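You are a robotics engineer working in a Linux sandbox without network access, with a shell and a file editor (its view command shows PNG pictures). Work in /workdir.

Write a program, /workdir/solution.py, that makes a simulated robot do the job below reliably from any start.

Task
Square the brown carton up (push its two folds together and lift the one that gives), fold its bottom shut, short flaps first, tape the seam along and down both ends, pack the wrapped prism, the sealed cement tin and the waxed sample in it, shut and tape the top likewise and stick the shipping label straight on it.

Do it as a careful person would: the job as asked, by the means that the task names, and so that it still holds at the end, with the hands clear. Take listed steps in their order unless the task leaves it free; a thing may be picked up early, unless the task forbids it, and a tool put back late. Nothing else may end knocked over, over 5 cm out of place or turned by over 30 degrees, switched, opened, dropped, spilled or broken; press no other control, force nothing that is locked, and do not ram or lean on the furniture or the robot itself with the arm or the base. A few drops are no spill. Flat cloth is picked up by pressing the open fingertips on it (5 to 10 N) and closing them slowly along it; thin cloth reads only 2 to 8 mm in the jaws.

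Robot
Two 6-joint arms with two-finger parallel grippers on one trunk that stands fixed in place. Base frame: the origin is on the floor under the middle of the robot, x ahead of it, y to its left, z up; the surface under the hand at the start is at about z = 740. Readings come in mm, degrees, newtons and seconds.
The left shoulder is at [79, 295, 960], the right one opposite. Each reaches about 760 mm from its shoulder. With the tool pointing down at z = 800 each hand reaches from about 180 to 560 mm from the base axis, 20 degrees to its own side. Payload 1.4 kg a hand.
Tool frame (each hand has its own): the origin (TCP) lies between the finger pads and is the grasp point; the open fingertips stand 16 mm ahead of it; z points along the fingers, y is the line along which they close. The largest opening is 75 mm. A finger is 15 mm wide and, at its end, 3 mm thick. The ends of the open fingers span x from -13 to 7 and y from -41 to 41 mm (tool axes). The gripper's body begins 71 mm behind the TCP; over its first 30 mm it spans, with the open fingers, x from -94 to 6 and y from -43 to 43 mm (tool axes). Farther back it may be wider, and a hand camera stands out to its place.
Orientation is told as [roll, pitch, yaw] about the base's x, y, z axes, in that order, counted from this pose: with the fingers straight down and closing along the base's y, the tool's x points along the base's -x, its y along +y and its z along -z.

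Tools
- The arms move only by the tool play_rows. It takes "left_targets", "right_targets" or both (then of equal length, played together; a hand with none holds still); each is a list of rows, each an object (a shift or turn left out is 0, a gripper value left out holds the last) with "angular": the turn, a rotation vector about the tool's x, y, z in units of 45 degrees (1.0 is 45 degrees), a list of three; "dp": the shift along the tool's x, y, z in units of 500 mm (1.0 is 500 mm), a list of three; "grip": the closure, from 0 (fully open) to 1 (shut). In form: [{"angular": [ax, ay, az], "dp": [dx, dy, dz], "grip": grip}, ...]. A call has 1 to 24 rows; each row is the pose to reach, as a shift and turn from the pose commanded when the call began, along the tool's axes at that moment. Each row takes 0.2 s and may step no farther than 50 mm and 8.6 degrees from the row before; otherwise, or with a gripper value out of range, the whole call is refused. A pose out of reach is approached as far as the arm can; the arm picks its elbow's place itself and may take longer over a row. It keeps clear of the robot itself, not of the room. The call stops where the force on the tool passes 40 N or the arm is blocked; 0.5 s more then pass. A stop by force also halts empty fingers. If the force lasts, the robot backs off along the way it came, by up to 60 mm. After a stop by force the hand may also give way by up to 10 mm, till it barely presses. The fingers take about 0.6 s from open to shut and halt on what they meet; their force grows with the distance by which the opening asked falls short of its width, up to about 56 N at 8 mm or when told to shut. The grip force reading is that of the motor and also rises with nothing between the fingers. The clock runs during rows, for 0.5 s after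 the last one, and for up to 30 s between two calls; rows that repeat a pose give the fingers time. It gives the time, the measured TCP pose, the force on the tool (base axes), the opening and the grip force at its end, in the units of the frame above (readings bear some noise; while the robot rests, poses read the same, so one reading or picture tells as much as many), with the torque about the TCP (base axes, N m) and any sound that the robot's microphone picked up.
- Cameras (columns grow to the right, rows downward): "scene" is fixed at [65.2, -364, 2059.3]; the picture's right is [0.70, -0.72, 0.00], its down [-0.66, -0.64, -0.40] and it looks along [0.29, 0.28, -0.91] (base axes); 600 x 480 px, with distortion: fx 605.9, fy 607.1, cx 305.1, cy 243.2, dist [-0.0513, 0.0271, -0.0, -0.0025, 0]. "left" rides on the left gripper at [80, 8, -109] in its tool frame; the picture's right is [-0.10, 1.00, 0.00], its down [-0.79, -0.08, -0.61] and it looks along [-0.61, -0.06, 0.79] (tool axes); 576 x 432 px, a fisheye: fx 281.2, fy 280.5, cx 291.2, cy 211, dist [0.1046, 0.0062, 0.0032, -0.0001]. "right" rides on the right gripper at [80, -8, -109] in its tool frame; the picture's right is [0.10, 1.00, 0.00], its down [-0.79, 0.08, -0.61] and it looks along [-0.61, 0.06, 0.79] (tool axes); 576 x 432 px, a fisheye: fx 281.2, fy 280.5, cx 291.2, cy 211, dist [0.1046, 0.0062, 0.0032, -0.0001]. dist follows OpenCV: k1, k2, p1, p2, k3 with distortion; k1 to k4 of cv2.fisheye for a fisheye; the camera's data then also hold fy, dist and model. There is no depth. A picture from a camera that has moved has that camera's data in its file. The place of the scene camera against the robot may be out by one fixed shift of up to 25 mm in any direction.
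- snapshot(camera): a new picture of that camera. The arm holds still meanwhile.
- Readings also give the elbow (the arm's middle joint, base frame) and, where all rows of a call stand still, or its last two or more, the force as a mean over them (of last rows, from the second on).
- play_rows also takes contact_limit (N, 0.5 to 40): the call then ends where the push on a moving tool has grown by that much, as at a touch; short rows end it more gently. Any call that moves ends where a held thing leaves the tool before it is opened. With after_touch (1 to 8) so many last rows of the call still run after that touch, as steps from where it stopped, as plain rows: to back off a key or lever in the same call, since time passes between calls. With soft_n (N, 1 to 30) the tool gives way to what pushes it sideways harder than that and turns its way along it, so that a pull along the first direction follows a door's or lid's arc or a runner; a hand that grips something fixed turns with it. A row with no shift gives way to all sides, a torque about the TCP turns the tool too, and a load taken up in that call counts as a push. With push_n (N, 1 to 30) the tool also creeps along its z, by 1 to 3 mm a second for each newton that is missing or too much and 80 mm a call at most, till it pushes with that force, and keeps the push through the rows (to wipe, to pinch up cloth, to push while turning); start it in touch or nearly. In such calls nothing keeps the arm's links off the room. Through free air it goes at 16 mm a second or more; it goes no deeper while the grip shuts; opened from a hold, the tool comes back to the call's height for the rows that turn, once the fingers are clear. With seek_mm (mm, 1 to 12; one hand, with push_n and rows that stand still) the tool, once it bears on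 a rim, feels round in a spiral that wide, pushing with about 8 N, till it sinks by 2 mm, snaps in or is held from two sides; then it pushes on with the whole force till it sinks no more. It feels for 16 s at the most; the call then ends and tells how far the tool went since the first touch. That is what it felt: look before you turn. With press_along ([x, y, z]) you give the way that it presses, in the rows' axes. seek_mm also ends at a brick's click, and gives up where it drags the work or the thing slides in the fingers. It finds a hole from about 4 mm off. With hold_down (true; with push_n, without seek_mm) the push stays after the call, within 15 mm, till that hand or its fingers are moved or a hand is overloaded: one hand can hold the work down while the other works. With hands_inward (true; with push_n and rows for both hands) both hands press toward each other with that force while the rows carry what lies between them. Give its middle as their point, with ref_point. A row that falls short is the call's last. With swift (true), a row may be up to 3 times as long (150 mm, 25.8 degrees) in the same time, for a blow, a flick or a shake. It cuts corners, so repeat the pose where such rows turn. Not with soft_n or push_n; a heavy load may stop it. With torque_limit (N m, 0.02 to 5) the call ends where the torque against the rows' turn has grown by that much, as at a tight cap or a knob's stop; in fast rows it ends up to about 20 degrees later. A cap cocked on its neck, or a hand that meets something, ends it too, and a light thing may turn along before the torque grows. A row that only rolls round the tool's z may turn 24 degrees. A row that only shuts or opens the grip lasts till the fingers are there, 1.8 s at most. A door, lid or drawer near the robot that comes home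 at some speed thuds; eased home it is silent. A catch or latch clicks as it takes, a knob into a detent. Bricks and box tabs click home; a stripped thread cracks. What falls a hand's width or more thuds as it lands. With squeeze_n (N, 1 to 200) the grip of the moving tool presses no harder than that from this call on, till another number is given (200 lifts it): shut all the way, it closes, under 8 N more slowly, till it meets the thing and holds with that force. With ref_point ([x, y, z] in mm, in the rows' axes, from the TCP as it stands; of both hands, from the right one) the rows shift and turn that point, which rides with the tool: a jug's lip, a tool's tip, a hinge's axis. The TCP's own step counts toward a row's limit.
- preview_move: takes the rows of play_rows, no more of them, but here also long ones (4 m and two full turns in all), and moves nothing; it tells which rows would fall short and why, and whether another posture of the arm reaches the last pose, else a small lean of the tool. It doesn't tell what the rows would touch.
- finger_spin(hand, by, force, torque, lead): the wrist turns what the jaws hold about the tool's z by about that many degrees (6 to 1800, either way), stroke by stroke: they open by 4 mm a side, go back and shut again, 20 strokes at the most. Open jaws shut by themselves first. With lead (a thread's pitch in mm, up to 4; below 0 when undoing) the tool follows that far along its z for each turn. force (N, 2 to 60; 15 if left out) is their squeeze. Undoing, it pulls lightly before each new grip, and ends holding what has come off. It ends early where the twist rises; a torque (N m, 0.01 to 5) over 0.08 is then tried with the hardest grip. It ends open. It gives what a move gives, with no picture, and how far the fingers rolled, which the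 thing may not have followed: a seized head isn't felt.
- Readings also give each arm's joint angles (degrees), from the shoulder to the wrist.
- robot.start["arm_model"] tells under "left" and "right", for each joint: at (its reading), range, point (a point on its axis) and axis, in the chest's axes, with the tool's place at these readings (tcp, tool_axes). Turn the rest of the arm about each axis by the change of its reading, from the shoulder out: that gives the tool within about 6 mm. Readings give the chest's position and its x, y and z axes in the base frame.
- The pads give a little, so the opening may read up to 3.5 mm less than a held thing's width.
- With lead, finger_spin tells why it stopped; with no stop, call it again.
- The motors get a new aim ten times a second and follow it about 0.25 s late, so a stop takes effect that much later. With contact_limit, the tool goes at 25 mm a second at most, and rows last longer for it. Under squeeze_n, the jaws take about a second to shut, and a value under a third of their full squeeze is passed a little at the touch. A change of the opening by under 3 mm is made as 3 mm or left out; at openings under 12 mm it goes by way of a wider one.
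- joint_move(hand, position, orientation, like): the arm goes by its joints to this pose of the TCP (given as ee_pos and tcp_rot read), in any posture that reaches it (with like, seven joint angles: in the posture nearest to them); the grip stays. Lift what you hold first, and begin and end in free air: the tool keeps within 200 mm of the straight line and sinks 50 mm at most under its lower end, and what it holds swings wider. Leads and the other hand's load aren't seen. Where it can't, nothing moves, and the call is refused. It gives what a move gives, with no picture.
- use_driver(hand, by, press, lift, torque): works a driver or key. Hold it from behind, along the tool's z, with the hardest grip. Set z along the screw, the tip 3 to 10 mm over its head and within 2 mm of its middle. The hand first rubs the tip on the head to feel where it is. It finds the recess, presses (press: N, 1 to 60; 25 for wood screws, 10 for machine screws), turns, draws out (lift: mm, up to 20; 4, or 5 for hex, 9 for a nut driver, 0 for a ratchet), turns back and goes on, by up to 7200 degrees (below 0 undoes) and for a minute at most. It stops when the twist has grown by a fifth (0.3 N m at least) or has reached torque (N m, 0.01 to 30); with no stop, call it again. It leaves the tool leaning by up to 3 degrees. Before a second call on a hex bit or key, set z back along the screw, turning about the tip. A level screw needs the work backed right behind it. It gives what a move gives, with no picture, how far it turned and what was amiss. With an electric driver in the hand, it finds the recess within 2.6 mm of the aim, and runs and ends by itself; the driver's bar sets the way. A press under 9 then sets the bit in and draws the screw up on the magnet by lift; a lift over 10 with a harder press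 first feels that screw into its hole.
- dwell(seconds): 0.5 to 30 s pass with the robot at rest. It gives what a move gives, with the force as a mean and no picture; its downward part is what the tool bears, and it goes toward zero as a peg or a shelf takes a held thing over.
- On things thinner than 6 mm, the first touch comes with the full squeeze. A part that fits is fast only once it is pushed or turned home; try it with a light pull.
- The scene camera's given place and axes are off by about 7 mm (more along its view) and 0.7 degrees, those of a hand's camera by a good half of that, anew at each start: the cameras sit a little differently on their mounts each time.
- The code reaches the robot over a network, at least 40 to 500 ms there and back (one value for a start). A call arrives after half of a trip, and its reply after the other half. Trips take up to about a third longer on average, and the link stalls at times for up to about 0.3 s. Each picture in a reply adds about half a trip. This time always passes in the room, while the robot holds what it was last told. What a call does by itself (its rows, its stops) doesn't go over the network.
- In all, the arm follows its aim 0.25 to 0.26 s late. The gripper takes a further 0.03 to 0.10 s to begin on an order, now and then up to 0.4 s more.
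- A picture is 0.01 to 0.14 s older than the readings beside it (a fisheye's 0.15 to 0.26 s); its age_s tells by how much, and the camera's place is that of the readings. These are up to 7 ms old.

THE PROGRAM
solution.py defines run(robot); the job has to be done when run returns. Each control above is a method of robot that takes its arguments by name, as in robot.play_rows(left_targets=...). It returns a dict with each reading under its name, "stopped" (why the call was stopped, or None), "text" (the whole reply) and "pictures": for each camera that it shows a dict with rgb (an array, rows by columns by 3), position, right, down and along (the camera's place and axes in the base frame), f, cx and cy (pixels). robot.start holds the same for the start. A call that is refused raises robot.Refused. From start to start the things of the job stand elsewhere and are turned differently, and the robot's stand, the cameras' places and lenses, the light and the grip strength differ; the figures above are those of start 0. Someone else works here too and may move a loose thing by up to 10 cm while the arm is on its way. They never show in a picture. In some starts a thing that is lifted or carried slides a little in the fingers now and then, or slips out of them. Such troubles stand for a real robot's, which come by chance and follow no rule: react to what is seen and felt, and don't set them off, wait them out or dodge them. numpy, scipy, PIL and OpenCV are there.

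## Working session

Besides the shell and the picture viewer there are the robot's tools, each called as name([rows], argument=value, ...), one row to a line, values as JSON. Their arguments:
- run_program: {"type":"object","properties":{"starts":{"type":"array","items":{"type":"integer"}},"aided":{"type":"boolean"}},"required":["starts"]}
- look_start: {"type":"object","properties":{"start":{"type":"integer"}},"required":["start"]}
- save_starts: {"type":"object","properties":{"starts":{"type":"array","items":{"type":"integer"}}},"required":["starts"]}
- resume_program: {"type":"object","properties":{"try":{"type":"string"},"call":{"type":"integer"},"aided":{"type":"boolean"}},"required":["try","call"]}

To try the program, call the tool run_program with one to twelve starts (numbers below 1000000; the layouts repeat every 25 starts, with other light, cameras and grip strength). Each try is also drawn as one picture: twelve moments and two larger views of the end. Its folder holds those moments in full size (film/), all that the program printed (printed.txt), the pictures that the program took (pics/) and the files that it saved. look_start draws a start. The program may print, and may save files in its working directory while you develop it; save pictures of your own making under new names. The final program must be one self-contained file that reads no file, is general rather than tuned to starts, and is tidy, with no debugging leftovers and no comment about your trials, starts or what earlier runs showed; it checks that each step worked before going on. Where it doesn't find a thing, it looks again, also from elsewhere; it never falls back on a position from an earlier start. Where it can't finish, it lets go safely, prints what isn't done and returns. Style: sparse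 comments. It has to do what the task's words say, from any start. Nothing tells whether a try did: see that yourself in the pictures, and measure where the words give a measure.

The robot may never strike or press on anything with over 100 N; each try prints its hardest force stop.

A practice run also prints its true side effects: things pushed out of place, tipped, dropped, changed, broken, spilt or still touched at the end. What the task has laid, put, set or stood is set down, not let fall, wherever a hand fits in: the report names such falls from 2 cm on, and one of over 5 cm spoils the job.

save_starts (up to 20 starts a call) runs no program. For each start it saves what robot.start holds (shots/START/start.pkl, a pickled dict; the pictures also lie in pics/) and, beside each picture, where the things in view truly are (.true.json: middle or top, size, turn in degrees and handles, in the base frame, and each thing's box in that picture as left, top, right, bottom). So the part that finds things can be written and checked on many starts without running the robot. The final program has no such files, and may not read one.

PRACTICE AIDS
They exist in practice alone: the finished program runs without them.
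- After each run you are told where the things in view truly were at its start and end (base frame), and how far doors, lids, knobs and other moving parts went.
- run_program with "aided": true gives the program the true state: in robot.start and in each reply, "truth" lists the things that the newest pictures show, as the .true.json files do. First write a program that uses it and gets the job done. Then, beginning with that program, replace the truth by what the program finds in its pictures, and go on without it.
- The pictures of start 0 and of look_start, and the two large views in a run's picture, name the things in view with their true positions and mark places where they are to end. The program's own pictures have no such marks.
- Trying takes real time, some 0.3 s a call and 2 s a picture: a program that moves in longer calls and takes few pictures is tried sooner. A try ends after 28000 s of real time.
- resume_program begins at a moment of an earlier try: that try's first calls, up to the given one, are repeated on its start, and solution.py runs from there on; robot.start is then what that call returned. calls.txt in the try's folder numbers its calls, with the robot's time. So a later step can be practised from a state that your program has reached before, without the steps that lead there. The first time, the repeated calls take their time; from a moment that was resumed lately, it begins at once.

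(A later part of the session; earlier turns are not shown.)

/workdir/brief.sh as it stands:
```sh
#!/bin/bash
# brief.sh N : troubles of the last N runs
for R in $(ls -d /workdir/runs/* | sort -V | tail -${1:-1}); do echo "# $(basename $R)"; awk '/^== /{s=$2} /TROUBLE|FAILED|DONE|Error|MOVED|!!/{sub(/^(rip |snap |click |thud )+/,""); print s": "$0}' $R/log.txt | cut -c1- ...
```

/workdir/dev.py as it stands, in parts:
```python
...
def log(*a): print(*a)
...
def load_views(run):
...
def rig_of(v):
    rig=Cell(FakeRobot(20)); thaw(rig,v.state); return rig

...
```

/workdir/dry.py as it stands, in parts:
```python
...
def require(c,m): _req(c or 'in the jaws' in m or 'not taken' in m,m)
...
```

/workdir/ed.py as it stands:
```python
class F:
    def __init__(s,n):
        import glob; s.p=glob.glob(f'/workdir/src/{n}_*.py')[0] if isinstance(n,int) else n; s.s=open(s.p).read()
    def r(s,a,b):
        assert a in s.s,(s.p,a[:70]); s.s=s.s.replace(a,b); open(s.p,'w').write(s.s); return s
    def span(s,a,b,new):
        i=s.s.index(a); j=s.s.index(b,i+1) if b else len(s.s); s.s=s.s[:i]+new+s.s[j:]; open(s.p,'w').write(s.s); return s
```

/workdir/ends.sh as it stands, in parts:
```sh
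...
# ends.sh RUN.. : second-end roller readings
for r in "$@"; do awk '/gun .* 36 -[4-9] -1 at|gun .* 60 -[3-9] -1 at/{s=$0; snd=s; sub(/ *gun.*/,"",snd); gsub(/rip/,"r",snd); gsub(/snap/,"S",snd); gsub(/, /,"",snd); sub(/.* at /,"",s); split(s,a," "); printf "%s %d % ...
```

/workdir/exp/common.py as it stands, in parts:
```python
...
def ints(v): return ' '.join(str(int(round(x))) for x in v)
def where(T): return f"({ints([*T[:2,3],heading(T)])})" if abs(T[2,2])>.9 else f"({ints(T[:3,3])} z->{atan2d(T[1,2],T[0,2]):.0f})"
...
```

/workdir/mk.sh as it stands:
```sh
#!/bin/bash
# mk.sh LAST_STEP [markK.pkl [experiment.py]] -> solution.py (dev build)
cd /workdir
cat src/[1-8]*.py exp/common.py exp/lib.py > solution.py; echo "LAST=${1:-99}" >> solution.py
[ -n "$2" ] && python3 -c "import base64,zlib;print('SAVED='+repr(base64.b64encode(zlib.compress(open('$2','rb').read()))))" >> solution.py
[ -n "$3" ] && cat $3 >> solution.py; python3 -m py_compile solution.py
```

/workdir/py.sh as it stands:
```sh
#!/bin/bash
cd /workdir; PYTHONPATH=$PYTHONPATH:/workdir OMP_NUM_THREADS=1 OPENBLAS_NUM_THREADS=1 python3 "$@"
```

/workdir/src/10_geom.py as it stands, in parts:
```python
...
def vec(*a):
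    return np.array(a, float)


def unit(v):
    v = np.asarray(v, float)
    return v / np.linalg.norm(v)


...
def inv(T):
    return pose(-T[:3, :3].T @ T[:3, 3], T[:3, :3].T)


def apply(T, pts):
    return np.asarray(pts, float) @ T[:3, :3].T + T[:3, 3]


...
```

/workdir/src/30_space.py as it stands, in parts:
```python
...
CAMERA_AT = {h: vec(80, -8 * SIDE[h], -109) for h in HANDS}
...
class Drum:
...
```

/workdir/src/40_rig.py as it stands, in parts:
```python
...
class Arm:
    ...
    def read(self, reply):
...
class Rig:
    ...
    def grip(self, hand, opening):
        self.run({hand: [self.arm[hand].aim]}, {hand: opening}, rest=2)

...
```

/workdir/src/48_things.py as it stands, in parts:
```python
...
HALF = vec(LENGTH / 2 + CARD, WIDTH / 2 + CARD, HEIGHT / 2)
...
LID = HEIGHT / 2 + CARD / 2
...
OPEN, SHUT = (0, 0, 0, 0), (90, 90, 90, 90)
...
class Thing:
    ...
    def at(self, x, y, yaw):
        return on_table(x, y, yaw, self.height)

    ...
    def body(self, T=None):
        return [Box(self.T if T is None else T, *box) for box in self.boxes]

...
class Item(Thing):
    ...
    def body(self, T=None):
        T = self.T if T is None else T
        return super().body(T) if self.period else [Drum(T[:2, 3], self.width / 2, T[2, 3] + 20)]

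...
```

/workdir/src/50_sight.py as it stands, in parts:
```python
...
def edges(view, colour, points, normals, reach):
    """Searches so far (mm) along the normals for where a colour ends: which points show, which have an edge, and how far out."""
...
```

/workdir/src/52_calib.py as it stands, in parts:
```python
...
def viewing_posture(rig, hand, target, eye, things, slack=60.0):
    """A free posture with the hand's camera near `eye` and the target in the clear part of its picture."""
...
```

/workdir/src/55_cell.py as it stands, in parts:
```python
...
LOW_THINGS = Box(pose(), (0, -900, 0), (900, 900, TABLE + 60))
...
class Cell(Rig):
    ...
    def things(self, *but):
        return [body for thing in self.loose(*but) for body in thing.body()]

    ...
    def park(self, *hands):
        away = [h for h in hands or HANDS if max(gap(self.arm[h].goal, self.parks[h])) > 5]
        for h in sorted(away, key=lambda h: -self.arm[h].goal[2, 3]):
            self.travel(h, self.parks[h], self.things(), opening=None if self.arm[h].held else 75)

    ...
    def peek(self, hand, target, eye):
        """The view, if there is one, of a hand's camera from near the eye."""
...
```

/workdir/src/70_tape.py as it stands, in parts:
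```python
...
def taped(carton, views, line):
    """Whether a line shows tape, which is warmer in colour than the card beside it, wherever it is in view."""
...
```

View /workdir/v/a.png

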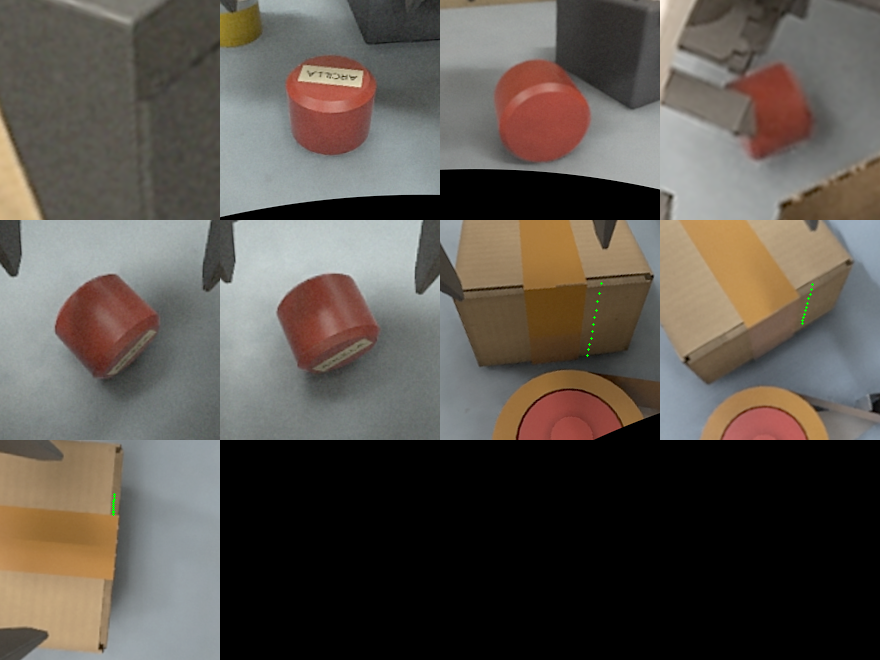

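```bash
cd /workdir && cat src/72_pack.py; sed -n 1,42p src/48_things.py; grep -n "^def shift_item" -B32 -A24 src/57_move.py | cut -d- -f2-
```

```text
FLOOR = -LID + 2 * CARD + 0.5


@functools.lru_cache(maxsize=None)
def stowages(hand, item, tin_end):
    """Ways (cost, tilt, hand's pose, item's pose) to set the prism by the far wall, the tin at one end and the sample beside it."""
    tool, dice, found = hand_balls(hand, item.width + 5), np.random.default_rng(0), []
    near = [Box(pose(side * (HALF - CARD + 200)), (-200, -200, -200), (200, 200, RIM)) for side in SIDES]
    near += [Box(pose(), (-110, 28, -60), (110, 75, FLOOR + 40)), Box(pose(), (tin_end * 35, -75, -60), (tin_end * 110, 75, FLOOR + 40))][:item.slot]
    side, leans = (-1, [-9, -4, 3]) if item.slot else (1, [20])
    for tilt, lean, end in itertools.product(item.tilts, leans, (1, -1)):
        def cost(v):
            x, y, yaw = v
            T = pose((end * x, side * y, FLOOR + item.width / 2 * abs(sind(lean)) + 20 * cosd(lean)), rz(yaw) @ rx(side * lean) @ rz(90 - 90 * end))
            P, rest = T @ item.grasp(tilt), pose((end * x, side * (y + lean / 3), FLOOR + 20), rz(yaw))
            tight = min(room(moved(P, tool), near), room(moved(T, item.balls), near) - 2, tin_end * end * x - 52 if item.slot == 1 else 99)
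            return max(0, 10 - tight) ** 2 / 3, tilt, P, rest

        x = np.interp(tilt, (-35, -20, 0, 15, 25), (-60, -38, -6, 18, 45))
        found.append(search(dice, cost, (x, 18 + lean, 0), (8, 4, 6), 150) if item.slot else search(dice, cost, (x, 41, 0), (6, 0, 2), 20))
    return [way for way in found if way[0] < 25]


def way_in(B, P):
    """The hand's poses from above the carton down to P."""
    entry = shifted(P, vec(0, -0.8 * apply(P, (0, 0, -45))[1], 0))
    return [B @ T for T in (shifted(entry, UP * 195), shifted(entry, UP * 75), shifted(P, UP * 50), P)]


def stow_for(rig, hand, item, B, things, picks):
    """The best way into the carton; picks gives the cost of taking the item at each tilt."""
    arm, near, options = rig.arm[hand], flap_plates(B, 1), []
    for cost, tilt, P, rest in stowages(hand, item, rig.tin_end):
        tight = room(arm_balls(hand, ik(hand, B @ P)[0]), near)
        options.append((cost + picks.get(tilt, 0) + max(0, 12 - tight) ** 2 / 4, way_in(B, P), (tilt, P, rest)))
    return choose(rig, hand, [option for option in options if option[0] < 200], things, item.width)


def packing_cost(rig, B, things):
    hand, around, waiting = rig.packer, things + rig.carton.body(B), [item for item in rig.items if not item.packed]
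    return total_of(lambda: sum(stow_for(rig, hand, item, B, things, {})[0] for item in waiting),
                    lambda: sum(min(8, hold_for(rig, hand, item, item.grasps(item.tilts, [0]), item.T, things=around)[0]) for item in waiting))


def pack_for(rig, item, T, spare=()):
    """The best way for an item from the pose T into the carton, if need be once those to spare have been moved."""
    def plan(hand):
        picks = {tilt: hold_for(rig, hand, item, item.grasps([tilt], [0]), T, things=rig.things(item, *spare)) for tilt in item.tilts}
        cost, way = stow_for(rig, hand, item, rig.carton.T, rig.things(rig.carton, item), {tilt: pick[0] for tilt, pick in picks.items()})
        return cost, way and (hand, picks[way[0]][1], *way[1:])

    return cheapest(map(plan, HANDS))


def lay_ready(rig, item):
    """Where an item cannot be taken in a way that fits into the carton, lays it where it can."""
    loosen(rig, item)
    here, others = pack_for(rig, item, item.T)[0], [other for other in rig.items if other is not item]
    if here > 40:
        there, goal = item_place(rig, item, lambda T: pack_for(rig, item, T, others)[0], others)
        log("   ready", item.name, round(min(here, 999)), goal is not None and where(goal), round(min(there, 999)))  # dev
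        if there + 10 < here:
            make_room(rig, [rig.carton.T], Balls(moved(goal, item.balls + (0, 0, 0, 30))), but=item)
            if there + 10 < pack_for(rig, item, item.T)[0]:
                shift_item(rig, item, goal)


def lower_in(rig, hand, way, aside):
    """Lowers what the hand holds, further aside each time that it is held up. Gives how far short it ends."""
    arm = rig.arm[hand]
    for mm in (3, 8, 12):
        rig.go(hand, shifted(way[2], aside * mm), mm=12)
        rig.trim(hand, tries=1)
        rig.go(hand, shifted(way[3], aside * mm), mm=7, rest=2)
        trace(rig, f"down {ints((arm.now - arm.goal)[:3, 3])}")  # dev
        if (arm.now - arm.goal)[2, 3] < 9:
            break
    return (arm.now - arm.goal)[2, 3]


def pack(rig, slot):
    carton, item = rig.carton, rig.items[slot]
    if item.packed:
        return
    if carton.T[2, 2] < 0.9 or pack_for(rig, item, item.T)[0] > 40:
        position(rig, packing_cost, [PACKING_PLACE[rig.packer]], carrying, 50)
    lay_ready(rig, item)
    cost, way = pack_for(rig, item, item.T)
    if not way:
        rig.packer = rig.other(rig.packer).hand
    require(way, f"no way to pack the {item.name}")
    hand, grasp, P, rest = way
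    log("pack", item.name, hand, round(cost), ints(rest[:2, 3]))  # dev
    arm, way = rig.arm[hand], way_in(carton.T, P)
    take(rig, hand, item, grasp)
    item.tries += 1
    rig.go(hand, from_above(arm.goal)[0], mm=12)
    rig.travel(hand, way[0], rig.things(), speed=0.7)
    rig.watch()
    rig.trim(hand)
    rig.go(hand, way[1], mm=15)
    short = lower_in(rig, hand, way, -carton.T[:3, 1] * (slot > 0))
    require(short < (48 if slot and item.tries > 3 else 16), f"the {item.name} does not go down into the carton")
    arm.hold(None)
    item.loose = True
    rig.go(hand, shifted(arm.goal, UP * max(0, short - 6)), rest=0)
    rig.grip(hand, item.width + 9)
    out = arm.goal @ pose((0, 0, -25))
    rig.go(hand, out, way[1] @ pose((0, 0, -25)), shifted(way[0] @ pose((0, 0, -25)), -UP * 20), mm=12)
    rig.look_inside(item, [rig.look(hand)])
    dev_found(rig, item, 1, carton.T @ rest, "in")  # dev
    require(item.packed, f"the {item.name} is not in the carton")
    rig.review()


LENGTH, WIDTH, HEIGHT, FLAP, CARD = 220.0, 150.0, 101.0, 76.0, 3.5
HALF = vec(LENGTH / 2 + CARD, WIDTH / 2 + CARD, HEIGHT / 2)
RIM = HEIGHT / 2 + FLAP
LID = HEIGHT / 2 + CARD / 2
SIDES = [vec(1, 0, 0), vec(-1, 0, 0), vec(0, 1, 0), vec(0, -1, 0)]
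OPEN, SHUT = (0, 0, 0, 0), (90, 90, 90, 90)


def on_table(x, y, yaw, height=0.0):
    return pose((x, y, TABLE + height), rz(yaw))


def heading(T):
    return atan2d(T[1, 0], T[0, 0])


def block(low, high):
    return np.array(list(itertools.product(*zip(low, high))), float)


def cylinder(x, y, radius, low, high):
    return np.array([(x + radius * cosd(a), y + radius * sind(a), z) for a in range(0, 360, 15) for z in (low, high)])


def slab(section, half):
    return np.array([(x, y, z) for x, z in section for y in (-half, half)], float)


def flap_frame(B, end, side, angle):
    """A flap's pose: its origin in the middle of its crease, z along it to its edge, x out of its outer face."""
    out = UP * end
    at = side * (HALF - CARD / 2) + out * (HEIGHT / 2 - 0.5 - CARD * abs(side[0]))
    return B @ pose(at, axes(out * cosd(angle) - side * sind(angle), x=side * cosd(angle) + out * sind(angle)))


def flap_plates(B, end, angles=OPEN, thick=CARD):
    return [Box(flap_frame(B, end, side, angle), (-thick / 2, -half, 0), (thick / 2, half, FLAP))
            for side, angle, half in zip(SIDES, angles, (72, 72, 107, 107))]


    steps = [(0, k / 3, 0) for k in (1, 2, 3)] + [(t, 1, 1) for t in np.linspace(0, 1, 16)] + [(1, k / 2, 0) for k in (2, 1, 0)]
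    rig.run({hand: [shifted(T, pull * t) for t, _, _ in steps]},
            push={hand: [unit(pull) * 0.35 * (press + thing.weight) * ahead - UP * press * down for _, down, ahead in steps]})
    rig.go(hand, shifted(T, pull + UP * 40), mm=15)
    thing.T, before = shifted(thing.T, pull), thing.T
    rig.find(thing, rig.overview(), before)
    log("drawn", thing.name, where(before), where(thing.T))  # dev


def loosen(rig, item):
    """Draws an item that lies too far off, or too near to other things, to where it can be taken."""
    def cost(T):
        taking = min(hold_for(rig, h, item, item.grasps(), T)[0] for h in HANDS)
        return min(taking, 60 + min(norm((T[:3, 3] - arm_base(h))[:2]) for h in HANDS) / 5)

    for _ in range(3):
        if cost(item.T) > 90:
            draw(rig, item, cost)


def item_mover(rig, item, T, things):
    return min((hold_for(rig, h, item, item.grasps(), item.T, T, things=things) + (h,) for h in HANDS), key=lambda plan: plan[0])


def item_place(rig, item, cost, spare=()):
    """The best place on the table that an item can be brought to, if need be once those to spare have been moved."""
    things = rig.things(item, *spare)
    usuals = [(*spot, heading(item.T)) for spot in ((430, 280), (470, -60), (420, -450))]
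    return find_place(item.at, usuals, (26, 32, 16), lambda T: footing(rig, item, T, spare),
                      lambda T: total_of(lambda: cost(T), lambda: item_mover(rig, item, T, things)[0]), 600)


200:def shift_item(rig, item, goal):
    require(goal is not None, f"no room for the {item.name}")
    _, grasp, hand = item_mover(rig, item, goal, rig.things(item))
    require(grasp is not None, f"the {item.name} is out of reach")
    log("shift", item.name, hand, where(item.T), "to", where(goal), round(_))  # dev
    take(rig, hand, item, grasp)
    rig.go(hand, from_above(rig.arm[hand].goal)[0], mm=12)
    bring_over(rig, hand, goal)
    set_down(rig, hand, goal)
    rig.find(item, rig.overview())


def make_room(rig, track, *zones, but=None):
    """Moves the items out of the carton's track and out of the zones, at best to where they are handy for the packing."""
    bodies = [body for T in track for body in rig.carton.body(T)]
    bay = Box(on_table(*PACKING_PLACE[rig.packer]), -HALF * 1.1, HALF * 1.1)

    def cost(item, T):
        balls = moved(T, item.balls)
        if room(balls, bodies + list(zones)) < 32:
            return math.inf
        picking = hold_for(rig, "left", item, item.grasps(item.tilts, [0]), T, things=rig.things(rig.carton, item) + bodies[-1:])[0]
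        crowding = sum(max(0, far - room(balls, near)) / mm for near, far, mm in ((bodies, 130, 8), ([bay], 60, 5), (rig.gun.body(), 110, 10)))
        return crowding + min(12, picking) + max(0, 100 - T[1, 3]) / 10
```

```bash
cd /workdir && sed -n 42,400p src/50_sight.py | awk '/^def (cylinder|block|placed|refine|track|discover|shows|likeliest|outline|silhouette)/{p=1} /^def /&&!/^def (cylinder|block|placed|refine|track|discover|shows|likeliest|outline|silhouette)/{p=0; print} p' ; grep -n "def cylinder" -A5 src/*.py | cut -d- -f3-; sed -n 182,235p src/55_cell.py
```

```text
def share(view, colour):
def clear_of(view, things, margin=0):
def past(views, thing, others):
def level_map(views, colour, z, others=()):
def table_outline(views, known):
def silhouette(solids, eye, step):
    """Points on the outline of convex solids as seen from the eye, as weights of their corners, and the normals there."""
    corners = np.vstack(solids) - eye
    local = corners @ axes(corners.mean(0), x=(1, 0.3, 0.1))
    weights, normals, cones, first = [], [], [], 0
    for solid in solids if local[:, 2].min() > 15 else []:
        own = local[first:first + len(solid)]
        a = first + cv2.convexHull((1000 * own[:, :2] / own[:, 2:]).astype(np.float32), returnPoints=False)[:, 0]
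        b, first = np.roll(a, -1), first + len(solid)
        n = np.cross(corners[b], corners[a])
        cones.append(n / (np.linalg.norm(n, axis=1)[:, None] + 1e-9))
        run = np.r_[0, np.cumsum(np.linalg.norm(n, axis=1) / np.linalg.norm(corners[a], axis=1))]
        edge, t = np.divmod(np.interp(np.arange(step / 2, run[-1], step), run, np.arange(len(run))), 1)
        edge, pick = edge.astype(int), np.eye(len(corners))
        weights.append(pick[a[edge]] * (1 - t[:, None]) + pick[b[edge]] * t[:, None])
        normals.append(cones[-1][edge])
    weights, normals = np.vstack([np.zeros((0, len(corners))), *weights]), np.vstack([np.zeros((0, 3)), *normals])
    free = np.ones(len(weights), bool)
    for cone, off in itertools.product(cones, (0.3, 5)):
        free &= ((weights @ corners + off * normals) @ cone.T).max(1) > 0
    return weights[free], normals[free]


def edges(view, colour, points, normals, reach):
def traced(looks, views, reach, step=8.0):
def placed(looks, T):
    return {colour: [apply(T, solid) for solid in solids] for colour, solids in looks.items()}


def nudged(T, x):
def robust_fit(misfit, x, scale, weight, rounds=2):
def fit_outline(shape, doubt, views, reaches=(12, 8, 5, 4)):
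def agreement(looks, views, shifts, depth):
def sweep(thing, views, T, reach, turn):
def shows(thing, views, T, colour=None):
    """The largest share of a thing's middle part that one of the views shows, in this colour if one is given."""
    corners = next(iter(thing.looks.values()))[0]
    points = apply(T, np.vstack([corners.mean(0) + (corners - corners.mean(0)) * k for k in (0.15, 0.35, 0.55, 0.75)]))
    return max(v.sample(v.project(points), v.clear * (share(v, colour) if colour else 1)).mean() for v in views)


def refine(thing, views, T, within=4):
    """How well the pictures fit the thing near T (0 where they do not place it within so many mm), and its pose."""
    x, doubt, agreed = fit_outline(lambda x: placed(thing.looks, nudged(T, x)), vec(12, 12, 6 if thing.period else 0.01), views)
    return agreed * (doubt[:2].max() < within and shows(thing, views, nudged(T, x), thing.hint) > 0.1), nudged(T, x)


def track(thing, views, T):
    """Like refine, for a thing that may have been shifted."""
    near = refine(thing, views, T)
    if near[0] > 0.66:
        return near
    far = refine(thing, views, sweep(thing, views, T, 130, 45)[1])
    return far if far[0] > near[0] + 0.05 else near


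def likeliest(found):
    return max([(0.0, None), *found], key=lambda f: f[0])


def corner_of(blank, views):
def discover(thing, stance, views, table, others):
    """Like refine, for a thing that may lie anywhere on the table."""
    corners = apply(stance, np.vstack(next(iter(thing.looks.values()))))
    size, middle = np.ptp(corners, axis=0), (corners.min(0) + corners.max(0)) / 2
    grid, hint = level_map(views, thing.hint, middle[2], others)
    on_top = cv2.fillConvexPoly(np.zeros(hint.shape, np.uint8), ((table[:, 0] - grid[0, 0, :2]) / 5)[:, ::-1].astype(np.int32), 1)
    hint, found = cv2.GaussianBlur(hint * on_top, (0, 0), size[:2].min() / 15), []
    for _ in range(5):
        seed = grid[np.unravel_index(hint.argmax(), hint.shape)]
        if hint.max() > 0.04:
            T = place(seed, rz(-90), middle) @ stance
            best = sorted(views, key=lambda v: -shows(thing, [v], T) - 0.2 * (not v.fisheye))
            found.append(sweep(thing, best[:2], T, 20 + size.max() / 4, thing.period / 2))
        hint *= np.linalg.norm(grid - seed, axis=-1) > 30 + size.max() / 3
    return likeliest(refine(thing, views, T) for _, T in sorted(found, key=lambda f: -f[0])[:3])
src/48_things.py:23:def cylinder(x, y, radius, low, high):
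    return np.array([(x + radius * cosd(a), y + radius * sind(a), z) for a in range(0, 360, 15) for z in (low, high)])


def slab(section, half):
    return np.array([(x, y, z) for x, z in section for y in (-half, half)], float)
    def look_inside(self, item, views=()):
        """Takes note if the item is seen in the carton."""
        B = self.carton.T
        x, y = np.meshgrid(np.arange(-105, 106, 3), np.arange(-70, 71, 3))
        points = np.column_stack([x.ravel(), y.ravel(), np.zeros(x.size)])
        for hand in (None, *HANDS):
            for view in self.peek(hand, B[:3, 3], apply(B, (SIDE[hand] * 70, -20, 330))) if hand else views:
                eye, px = apply(inv(B), view.T[:3, 3]), view.project(apply(B, points))
                through_top = (np.abs(points + (eye - points) * RIM / eye[2])[:, :2] < HALF[:2]).all(1)
                log("   inside", item.name, hand, round(9 * view.sample(px, share(view, item.hint))[through_top].sum()))  # dev
                if 9 * view.sample(px, share(view, item.hint))[through_top].sum() > item.patch / 3:
                    item.loose, item.packed = False, True
                    self.carton.weight += item.weight
                    return

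    def survey(self):
        views = self.overview()
        self.find_carton(views)
        for thing in (self.leaflet, self.gun, self.feeder, *self.items[::-1]):
            if thing in self.items and thing.loose and thing.tries and track(thing, views, thing.T)[0] < 0.5:
                self.look_inside(thing)
            if thing.loose:
                self.find(thing, views)
        if self.gun.home is None:
            self.gun.home = self.gun.T
            self.clear_view(views[0])
            self.packer = "left" if self.inland((450, 260)) > 45 else "right"
            self.tin_end = -SIDE[self.packer]
```

```bash
cd /workdir && ls -d runs/1[1-3]*/log.txt | wc -l; grep -H "TROUBLE.*left the tool" runs/1[0-3]*/log.txt | sed 's/stopped in.*one//; s/\/log.txt//; s/runs.//' | cut -c1-150; echo; grep -h "TROUBLE" runs/12[3-9]*/log.txt runs/13*/log.txt | sed 's/.*TROUBLE [0-9]* //; s/ \[.*//; s/row [0-9]*/row N/' | cut -c1-80 | sort | uniq -c | sort -rn
```

```text
64
110_start17:TROUBLE 402  ['pack', 'go']
111_start17:TROUBLE 242  ['let_go', 'withdraw', 'bring_over', 'travel']
111_start4:TROUBLE 372  ['pack', 'go']
114_start12:TROUBLE 65  ['square', 'position', 'make_room', 'shift_item', 'bring_over', 'travel']
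114_start14:TROUBLE 88  ['square', 'make_room', 'shift_item', 'bring_over', 'travel']
114_start14:TROUBLE 268  ['tape', 'run_seam', 'travel']
114_start9:TROUBLE 224  ['tape', 'go']
114_start9:TROUBLE 289  ['tape', 'bring_over', 'travel']
114_start9:TROUBLE 315  ['tape', 'go']
120_start4:TROUBLE 376  ['<lambda>', 'pack', 'travel']
120_start9:TROUBLE 401  ['<lambda>', 'pack', 'travel']
122_start22:TROUBLE 60  ['square', 'make_room', 'shift_item', 'go']
122_start4:TROUBLE 48  ['square', 'position', 'make_room', 'shift_item', 'go']
123_start14:TROUBLE 315  ['<lambda>', 'pack', 'position', 'make_room', 'shift_item', 'go']
126_start31:TROUBLE 818  ['return_gun', 'move_gun', 'go']
127_start56:TROUBLE 314  ['<lambda>', 'pack', 'go']
128_start39:TROUBLE 415  ['<lambda>', 'pack', 'lay_ready', 'shift_item', 'bring_over', 'travel']
132_start39:TROUBLE 861  ['tape', 'run_seam', 'travel']
134_start54:TROUBLE 160  ['fold_short', 'position', 'make_room', 'shift_item', 'bring_over', 'travel']
136_start105:TROUBLE 120  ['fold_short', 'position', 'make_room', 'shift_item', 'bring_over', 'travel']
136_start107:TROUBLE 317  ['<lambda>', 'pack', 'position', 'make_room', 'shift_item', 'go']
136_start108:TROUBLE 96  ['square', 'make_room', 'shift_item', 'go']
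136_start108:TROUBLE 454  ['<lambda>', 'pack', 'go']

      7 the tape does not reach down the second end
      6 the waxed sample is not in the jaws
      6 the flap is not in the jaws
      6 stopped in row N (right hand): the held thing left the tool; the commanded pose 
      5 the tape gun is not back in its place
      4 the wrapped prism is not where it was
      4 the right hand has slipped off the fold
      4 stopped in row N (left hand): the held thing left the tool; the commanded pose i
      2 the carton has not opened
      1 the wrapped prism is not in the jaws
      1 the waxed sample is not where it was
      1 the tape gun has slipped in the fingers
      1 stopped in row N (right hand): the force on the tool passed its limit at 109 N (
      1 no place for the carton is in reach
```

```bash
cd /workdir && grep -n "^class Thing" -A26 src/48_things.py | cut -d- -f2- && cat > /tmp/e.py <<'EOF'
from ed import F
F(57).r('''require(abs(arm.opening - thing.width + 1) < 5, f"the''','''require(thing.fills(arm.opening), f"the''')
F(48).r('''        return super().body(T) if self.period else [Drum(T[:2, 3], self.width / 2, T[2, 3] + 20)]
''','''        return super().body(T) if self.period else [Drum(T[:2, 3], self.width / 2, T[2, 3] + 20)]

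    def fills(self, opening):
        """A round item that lies on its rim may be held by its faces or across its edges."""
        return super().fills(opening) if self.period else 35 < opening < math.hypot(self.width, 2 * self.height)
''').r('''    def stances(self):
        return [self.at(''','''    def fills(self, opening):
        """Whether jaws that have shut to this opening hold the thing."""
        return abs(opening - self.width + 1) < 5

    def stances(self):
        return [self.at(''')
EOF
grep -n "def stances" -A2 src/48_things.py; ls runs/136_start105/*.pkl
```

```text
64:class Thing:
    """Something on the table. `looks` gives its convex solids by colour, `hint` the colour to search for, `period` its symmetry."""

    T, loose, height, period, middle = None, True, 0, 360, vec(0, 0, 0)

    def at(self, x, y, yaw):
        return on_table(x, y, yaw, self.height)

    def stances(self):
        """The ways in which it may rest on the table."""
        return [self.at(0, 0, 0)]

    def body(self, T=None):
        return [Box(self.T if T is None else T, *box) for box in self.boxes]

    def distance(self, T, other):
        """How far from another thing it would be at the pose T."""
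        return min(room(moved(T, wire(self.boxes)), other.body()), room(moved(other.T, wire(other.boxes)), self.body(T)))


class Blank(Thing):
    """The carton till it is square. Its origin lies under the middle of its lowest wall; the top flaps point along +y."""

    name, hint, weight, middle = "carton", "card", 1.5, vec(75, 0, 0)

    def __init__(self, corner=0):
        self.tries = 0
72:    def stances(self):
73-        """The ways in which it may rest on the table."""
74-        return [self.at(0, 0, 0)]
--
125:    def stances(self):
126-        return [grounded(pose(R=R), self.bottom, self.top) for R in (rx(0), rx(90), rx(-90), ry(90), ry(-90))]
127-
runs/136_start105/mark0.pkl
runs/136_start105/mark1.pkl
runs/136_start105/mark2.pkl
runs/136_start105/mark3.pkl
runs/136_start105/mark4.pkl
runs/136_start105/mark5.pkl
runs/136_start105/mark6.pkl
runs/136_start105/mark7.pkl
runs/136_start105/mark8.pkl
runs/136_start105/mark9.pkl
```

```bash
cd /workdir && cat > /tmp/e.py <<'EOF'
from ed import F
F(57).r('''require(abs(arm.opening - thing.width + 1) < 5, f"the''','''require(thing.fills(arm.opening), f"the''')
F(48).r('''        return super().body(T) if self.period else [Drum(T[:2, 3], self.width / 2, T[2, 3] + 20)]
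''','''        return super().body(T) if self.period else [Drum(T[:2, 3], self.width / 2, T[2, 3] + 20)]

    def fills(self, opening):
        """A round item that lies on its rim may be held by its faces or across its edges."""
        return super().fills(opening) if self.period else 35 < opening < math.hypot(self.width, 2 * self.height)
''').r('''        return [self.at(0, 0, 0)]
''','''        return [self.at(0, 0, 0)]

    def fills(self, opening):
        """Whether jaws that have shut to this opening hold it."""
        return abs(opening - self.width + 1) < 5
''')
F(72).r("rig.grip(hand, item.width + 9)","rig.grip(hand, min(75, arm.opening + 10))")
F(70).r('''    for hand, end in (("right", 1), ("left", -1)):
        tail = [(end * HALF[0], 0, LID - down) for down in range(10, 53 if carton.tapings < 3 else 38)]
        views = rig.peek(hand, apply(carton.T, (end * HALF[0], 0, 10)), apply(carton.T, (end * 270, 0, 190)))
        log("   end", end, [ints(apply(inv(carton.T), view.T[:3, 3])) for view in views])  # dev
        views = [view for view in views if end * apply(inv(carton.T), view.T[:3, 3])[0] > 190]
        if end == 1: log("   first end", taped(carton, views, tail)); continue  # dev
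        require(taped(carton, views, tail), "the tape does not reach down an end")
    rig.park()
''','''    check_end(rig, "right", 1, (265, -110, 160))
    check_end(rig, "left", -1, (-270, 0, 190))
    rig.park()


def check_end(rig, hand, end, eye):
    """Looks at the tape on an end wall. At a grazing angle its gloss would hide its colour."""
    carton, wall = rig.carton, vec(end * HALF[0], 0, 10)
    views = rig.peek(hand, apply(carton.T, wall), apply(carton.T, eye))
    facing = [view for view in views if end * unit(apply(inv(carton.T), view.T[:3, 3]) - wall)[0] > 0.5]
    tail = [(wall[0], 0, LID - down) for down in range(10, 53 if carton.tapings < 3 else 38)]
    log("   end", end, [(ints(e), round(unit(e - wall)[0], 2)) for view in views for e in [apply(inv(carton.T), view.T[:3, 3])]])  # dev
    if end == 1: return log("   first end", taped(carton, views, tail))  # dev
    require(taped(carton, facing, tail), "the tape does not reach down an end")
''')
EOF
PYTHONPATH=. python3 /tmp/e.py && cat > /tmp/s.py <<'EOF'
exec(open('/workdir/dev.py').read())
runs=sorted(os.listdir('runs'),key=lambda r:int(r.split('_')[0]))
eyes=[(265,-110,160),(250,-150,130),(280,-160,150),(240,-110,110)]
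for run in [r for r in runs if r[:3] in('128','134','136')]:
    V=load_views(run); out=[]
    for st in (5,12):
        L=[v for v in V if v.step==st and v.camera=='scene']
        if not L: continue
        rig=rig_of(L[-1]); B=rig.carton.T; o=[]
        for eye in eyes:
            q=viewing_posture(rig,'right',apply(B,(HALF[0],0,10)),apply(B,eye),rig.things()+[LOW_THINGS])
            o.append('  - ' if q is None else '%.2f'%unit(apply(inv(B)@rig.arm['right'].at(q),CAMERA_AT['right'])-(HALF[0],0,10))[0])
        out.append(where(B)+' '+' '.join(o))
    print(run[9:],' | '.join(out))
EOF
./py.sh /tmp/s.py; grep -n "^LOW_THINGS" src/*.py
```

```text
45 (479 -131 -27) 0.38 0.21 0.26   -  | (499 -120 -89) 0.63 0.58 0.62 0.64
37 (391 -186 -36) -0.02 0.17   -  0.38 | (430 -237 -69) 0.63 0.58 0.62 0.58
46 (456 -128 -30) 0.08 0.38   -    -  | (496 -205 -61) 0.63 0.58 0.62 0.64
39 (444 -98 -28) -0.00 0.37 0.49 0.26 | (490 -181 -64) 0.63 0.58 0.62 0.61
34 (436 -117 -27)   -  0.48 0.39 0.28 | (498 -205 -61) 0.63 0.58 0.61 0.48
81 (443 -136 -32) 0.39 0.31 0.20 0.19 | (545 -129 -77) 0.63 0.58 0.62 0.55
47 (465 -97 -27)   -  0.43 0.40 0.17 | (525 -165 -77) 0.63 0.58 0.62 0.63
60 (470 -105 -22)   -    -    -  -0.03 | (486 -265 -68) 0.63 0.58 0.61 0.57
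54 (495 -99 -26)   -  0.33   -    -  | (504 -259 -59) 0.60 0.61 0.61 0.38
107 (437 -124 -30) 0.37 0.39 0.46 0.20 | (504 -184 -69) 0.64 0.58 0.62 0.64
108 (496 -88 -22)   -  0.11 0.30   -  | (527 -229 -64) 0.64 0.56 0.61 0.45
106 (460 -134 -30)   -    -  0.33 0.25 | (538 -129 -81) 0.63 0.58 0.62 0.63
105 (446 -138 -25)   -    -    -  0.36
src/55_cell.py:4:LOW_THINGS = Box(pose(), (0, -900, 0), (900, 900, TABLE + 60))
```

```bash
cd /workdir && cat > /tmp/e.py <<'EOF'
from ed import F
F(70).r('''    check_end(rig, "right", 1, (265, -110, 160))
''','''    # The bottom's first end faces away from both hands; that the tape took there has been heard.
    if carton.lower != OPEN:
        check_end(rig, "right", 1, (265, -110, 160))
''')
EOF
PYTHONPATH=. python3 /tmp/e.py && ./mk.sh 99 runs/136_start105/mark9.pkl
```

```text
(no output)
```

resume_program(try="136_start105", call=433, aided=true)

```text
start 105: the program ran to its end; ended at 1443 s after 260 calls; force stops 0; side effects: none; picture: runs/137_start105/film.png
truly, at the start (base frame, mm): brown carton middle [491.0, -299.0, 742.0], turned -88.0 degrees; wrapped prism middle [420.0, -4.0, 760.0], turned 77.0 degrees; brown carton inside top [446.0, -301.0, 818.0], turned -88.0 degrees; sealed cement tin middle [653.0, 60.0, 760.0], turned 56.0 degrees; waxed sample middle [522.0, -10.0, 760.0], turned 73.0 degrees; shipping label middle [639.0, -114.0, 815.0], turned -91.0 degrees; brown carton left bottom flap middle [405.0, -267.0, 748.0], turned to 0.0 degrees (shut 90.0, open 0.0); brown carton front bottom flap middle [402.0, -303.0, 742.0], turned to 0.0 degrees (shut 90.0, open 0.0); brown carton left wall middle [489.0, -264.0, 748.0], turned to 2.0 degrees (shut 90.0, open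 0.0); brown carton back bottom flap middle [408.0, -452.0, 751.0], turned to 0.0 degrees (shut 90.0, open 0.0); brown carton left top flap middle [574.0, -261.0, 748.0], turned to 0.0 degrees (shut 90.0, open 0.0); brown carton front top flap middle [580.0, -296.0, 742.0], turned to 0.0 degrees (shut 90.0, open 0.0); brown carton back wall middle [497.0, -449.0, 751.0], turned to 178.0 degrees (shut 90.0, open 0.0); brown carton back top flap middle [585.0, -445.0, 751.0], turned to 0.0 degrees (shut 90.0, open 0.0); label feeder middle [665.0, -114.0, 777.0], turned -91.0 degrees
truly, at the end (base frame, mm): brown carton middle [424.0, -318.0, 792.0], turned 116.0 degrees; shipping label middle [472.0, -297.0, 845.0], turned -153.0 degrees; red tape gun middle [452.0, -669.0, 769.0], turned 11.0 degrees; brown carton left wall middle [541.0, -385.0, 792.0], turned to 89.9 degrees (shut 90.0, open 0.0); brown carton left top flap middle [525.0, -351.0, 839.0], turned to 89.9 degrees (shut 90.0, open 0.0); brown carton front top flap middle [458.0, -301.0, 843.0], turned to 90.2 degrees (shut 90.0, open 0.0)
truly, parts that move: brown carton left bottom flap turns from 90 (shut) to 0 (open) degrees: 0 at the start, -0.2 to 133.9 on the way, 89.7 at the end; brown carton front bottom flap turns from 90 (shut) to 0 (open) degrees: 0 at the start, -0.2 to 90.3 on the way, 90 at the end; brown carton left wall turns from 90 (shut) to 0 (open) degrees: 2 at the start, 2 to 135 on the way, 89.9 at the end; brown carton back bottom flap turns from 90 (shut) to 0 (open) degrees: 0 at the start, -2.8 to 90.3 on the way, 90 at the end; brown carton left top flap turns from 90 (shut) to 0 (open) degrees: 0 at the start, 0 to 125 on the way, 89.9 at the end; brown carton front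 top flap turns from 90 (shut) to 0 (open) degrees: 0 at the start, -1.3 to 90.3 on the way, 90.2 at the end; brown carton back wall turns from 90 (shut) to 0 (open) degrees: 178 at the start, 45 to 178 on the way, 90.1 at the end; brown carton back top flap turns from 90 (shut) to 0 (open) degrees: 0 at the start, -0.6 to 90.3 on the way, 90.2 at the end
```

```bash
cd /workdir && ./brief.sh 1; r=$(ls -d runs/137_*); sed -n 1,14p $r/log.txt | cut -c1-160; grep -A2 "   end 1" $r/log.txt | grep -v '^--' | tr '\n' ' '
```

```text
# 137_start105
14: DONE #693 t1442
== 9 packing the sample #433 t0 cpu1 th 90 - - - -/- - - -
position packing_cost (444 -267 -106) here 24
   ready waxed sample 999 (470 -60 -84) 23
shift waxed sample left (615 18 -90) to (470 -60 -84) 5
    own 436 waxed sample 0.79 (620 21 -90) err 0 -2 -5 0
   took waxed sample 48.8
pack waxed sample right 18 1 -5
    own 455 waxed sample 0.58 (471 -64 -84) err 0 -1 -5 0
   took waxed sample 57.3
   down -1 -1 2 #467 th 90 off -1 0 0 rot 0 0 0 90 90 90 90/-1 1 0 0
   inside waxed sample None 2108
    in 471 waxed sample 1.00 (438 -267 -106) err -3 5 0 0
== 10 folding the short top flaps #475 t1005 cpu10 th 90 - 90 90 90/-1 1 0 0
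position short_cost (443 -267 -107) here 999
   end 1 [('260 -112 155', np.float64(0.62))]    tape 4444444444444444444444444444444444444554444    first end True 
```

```bash
cd /workdir && ./mk.sh 99
```

```text
(no output)
```

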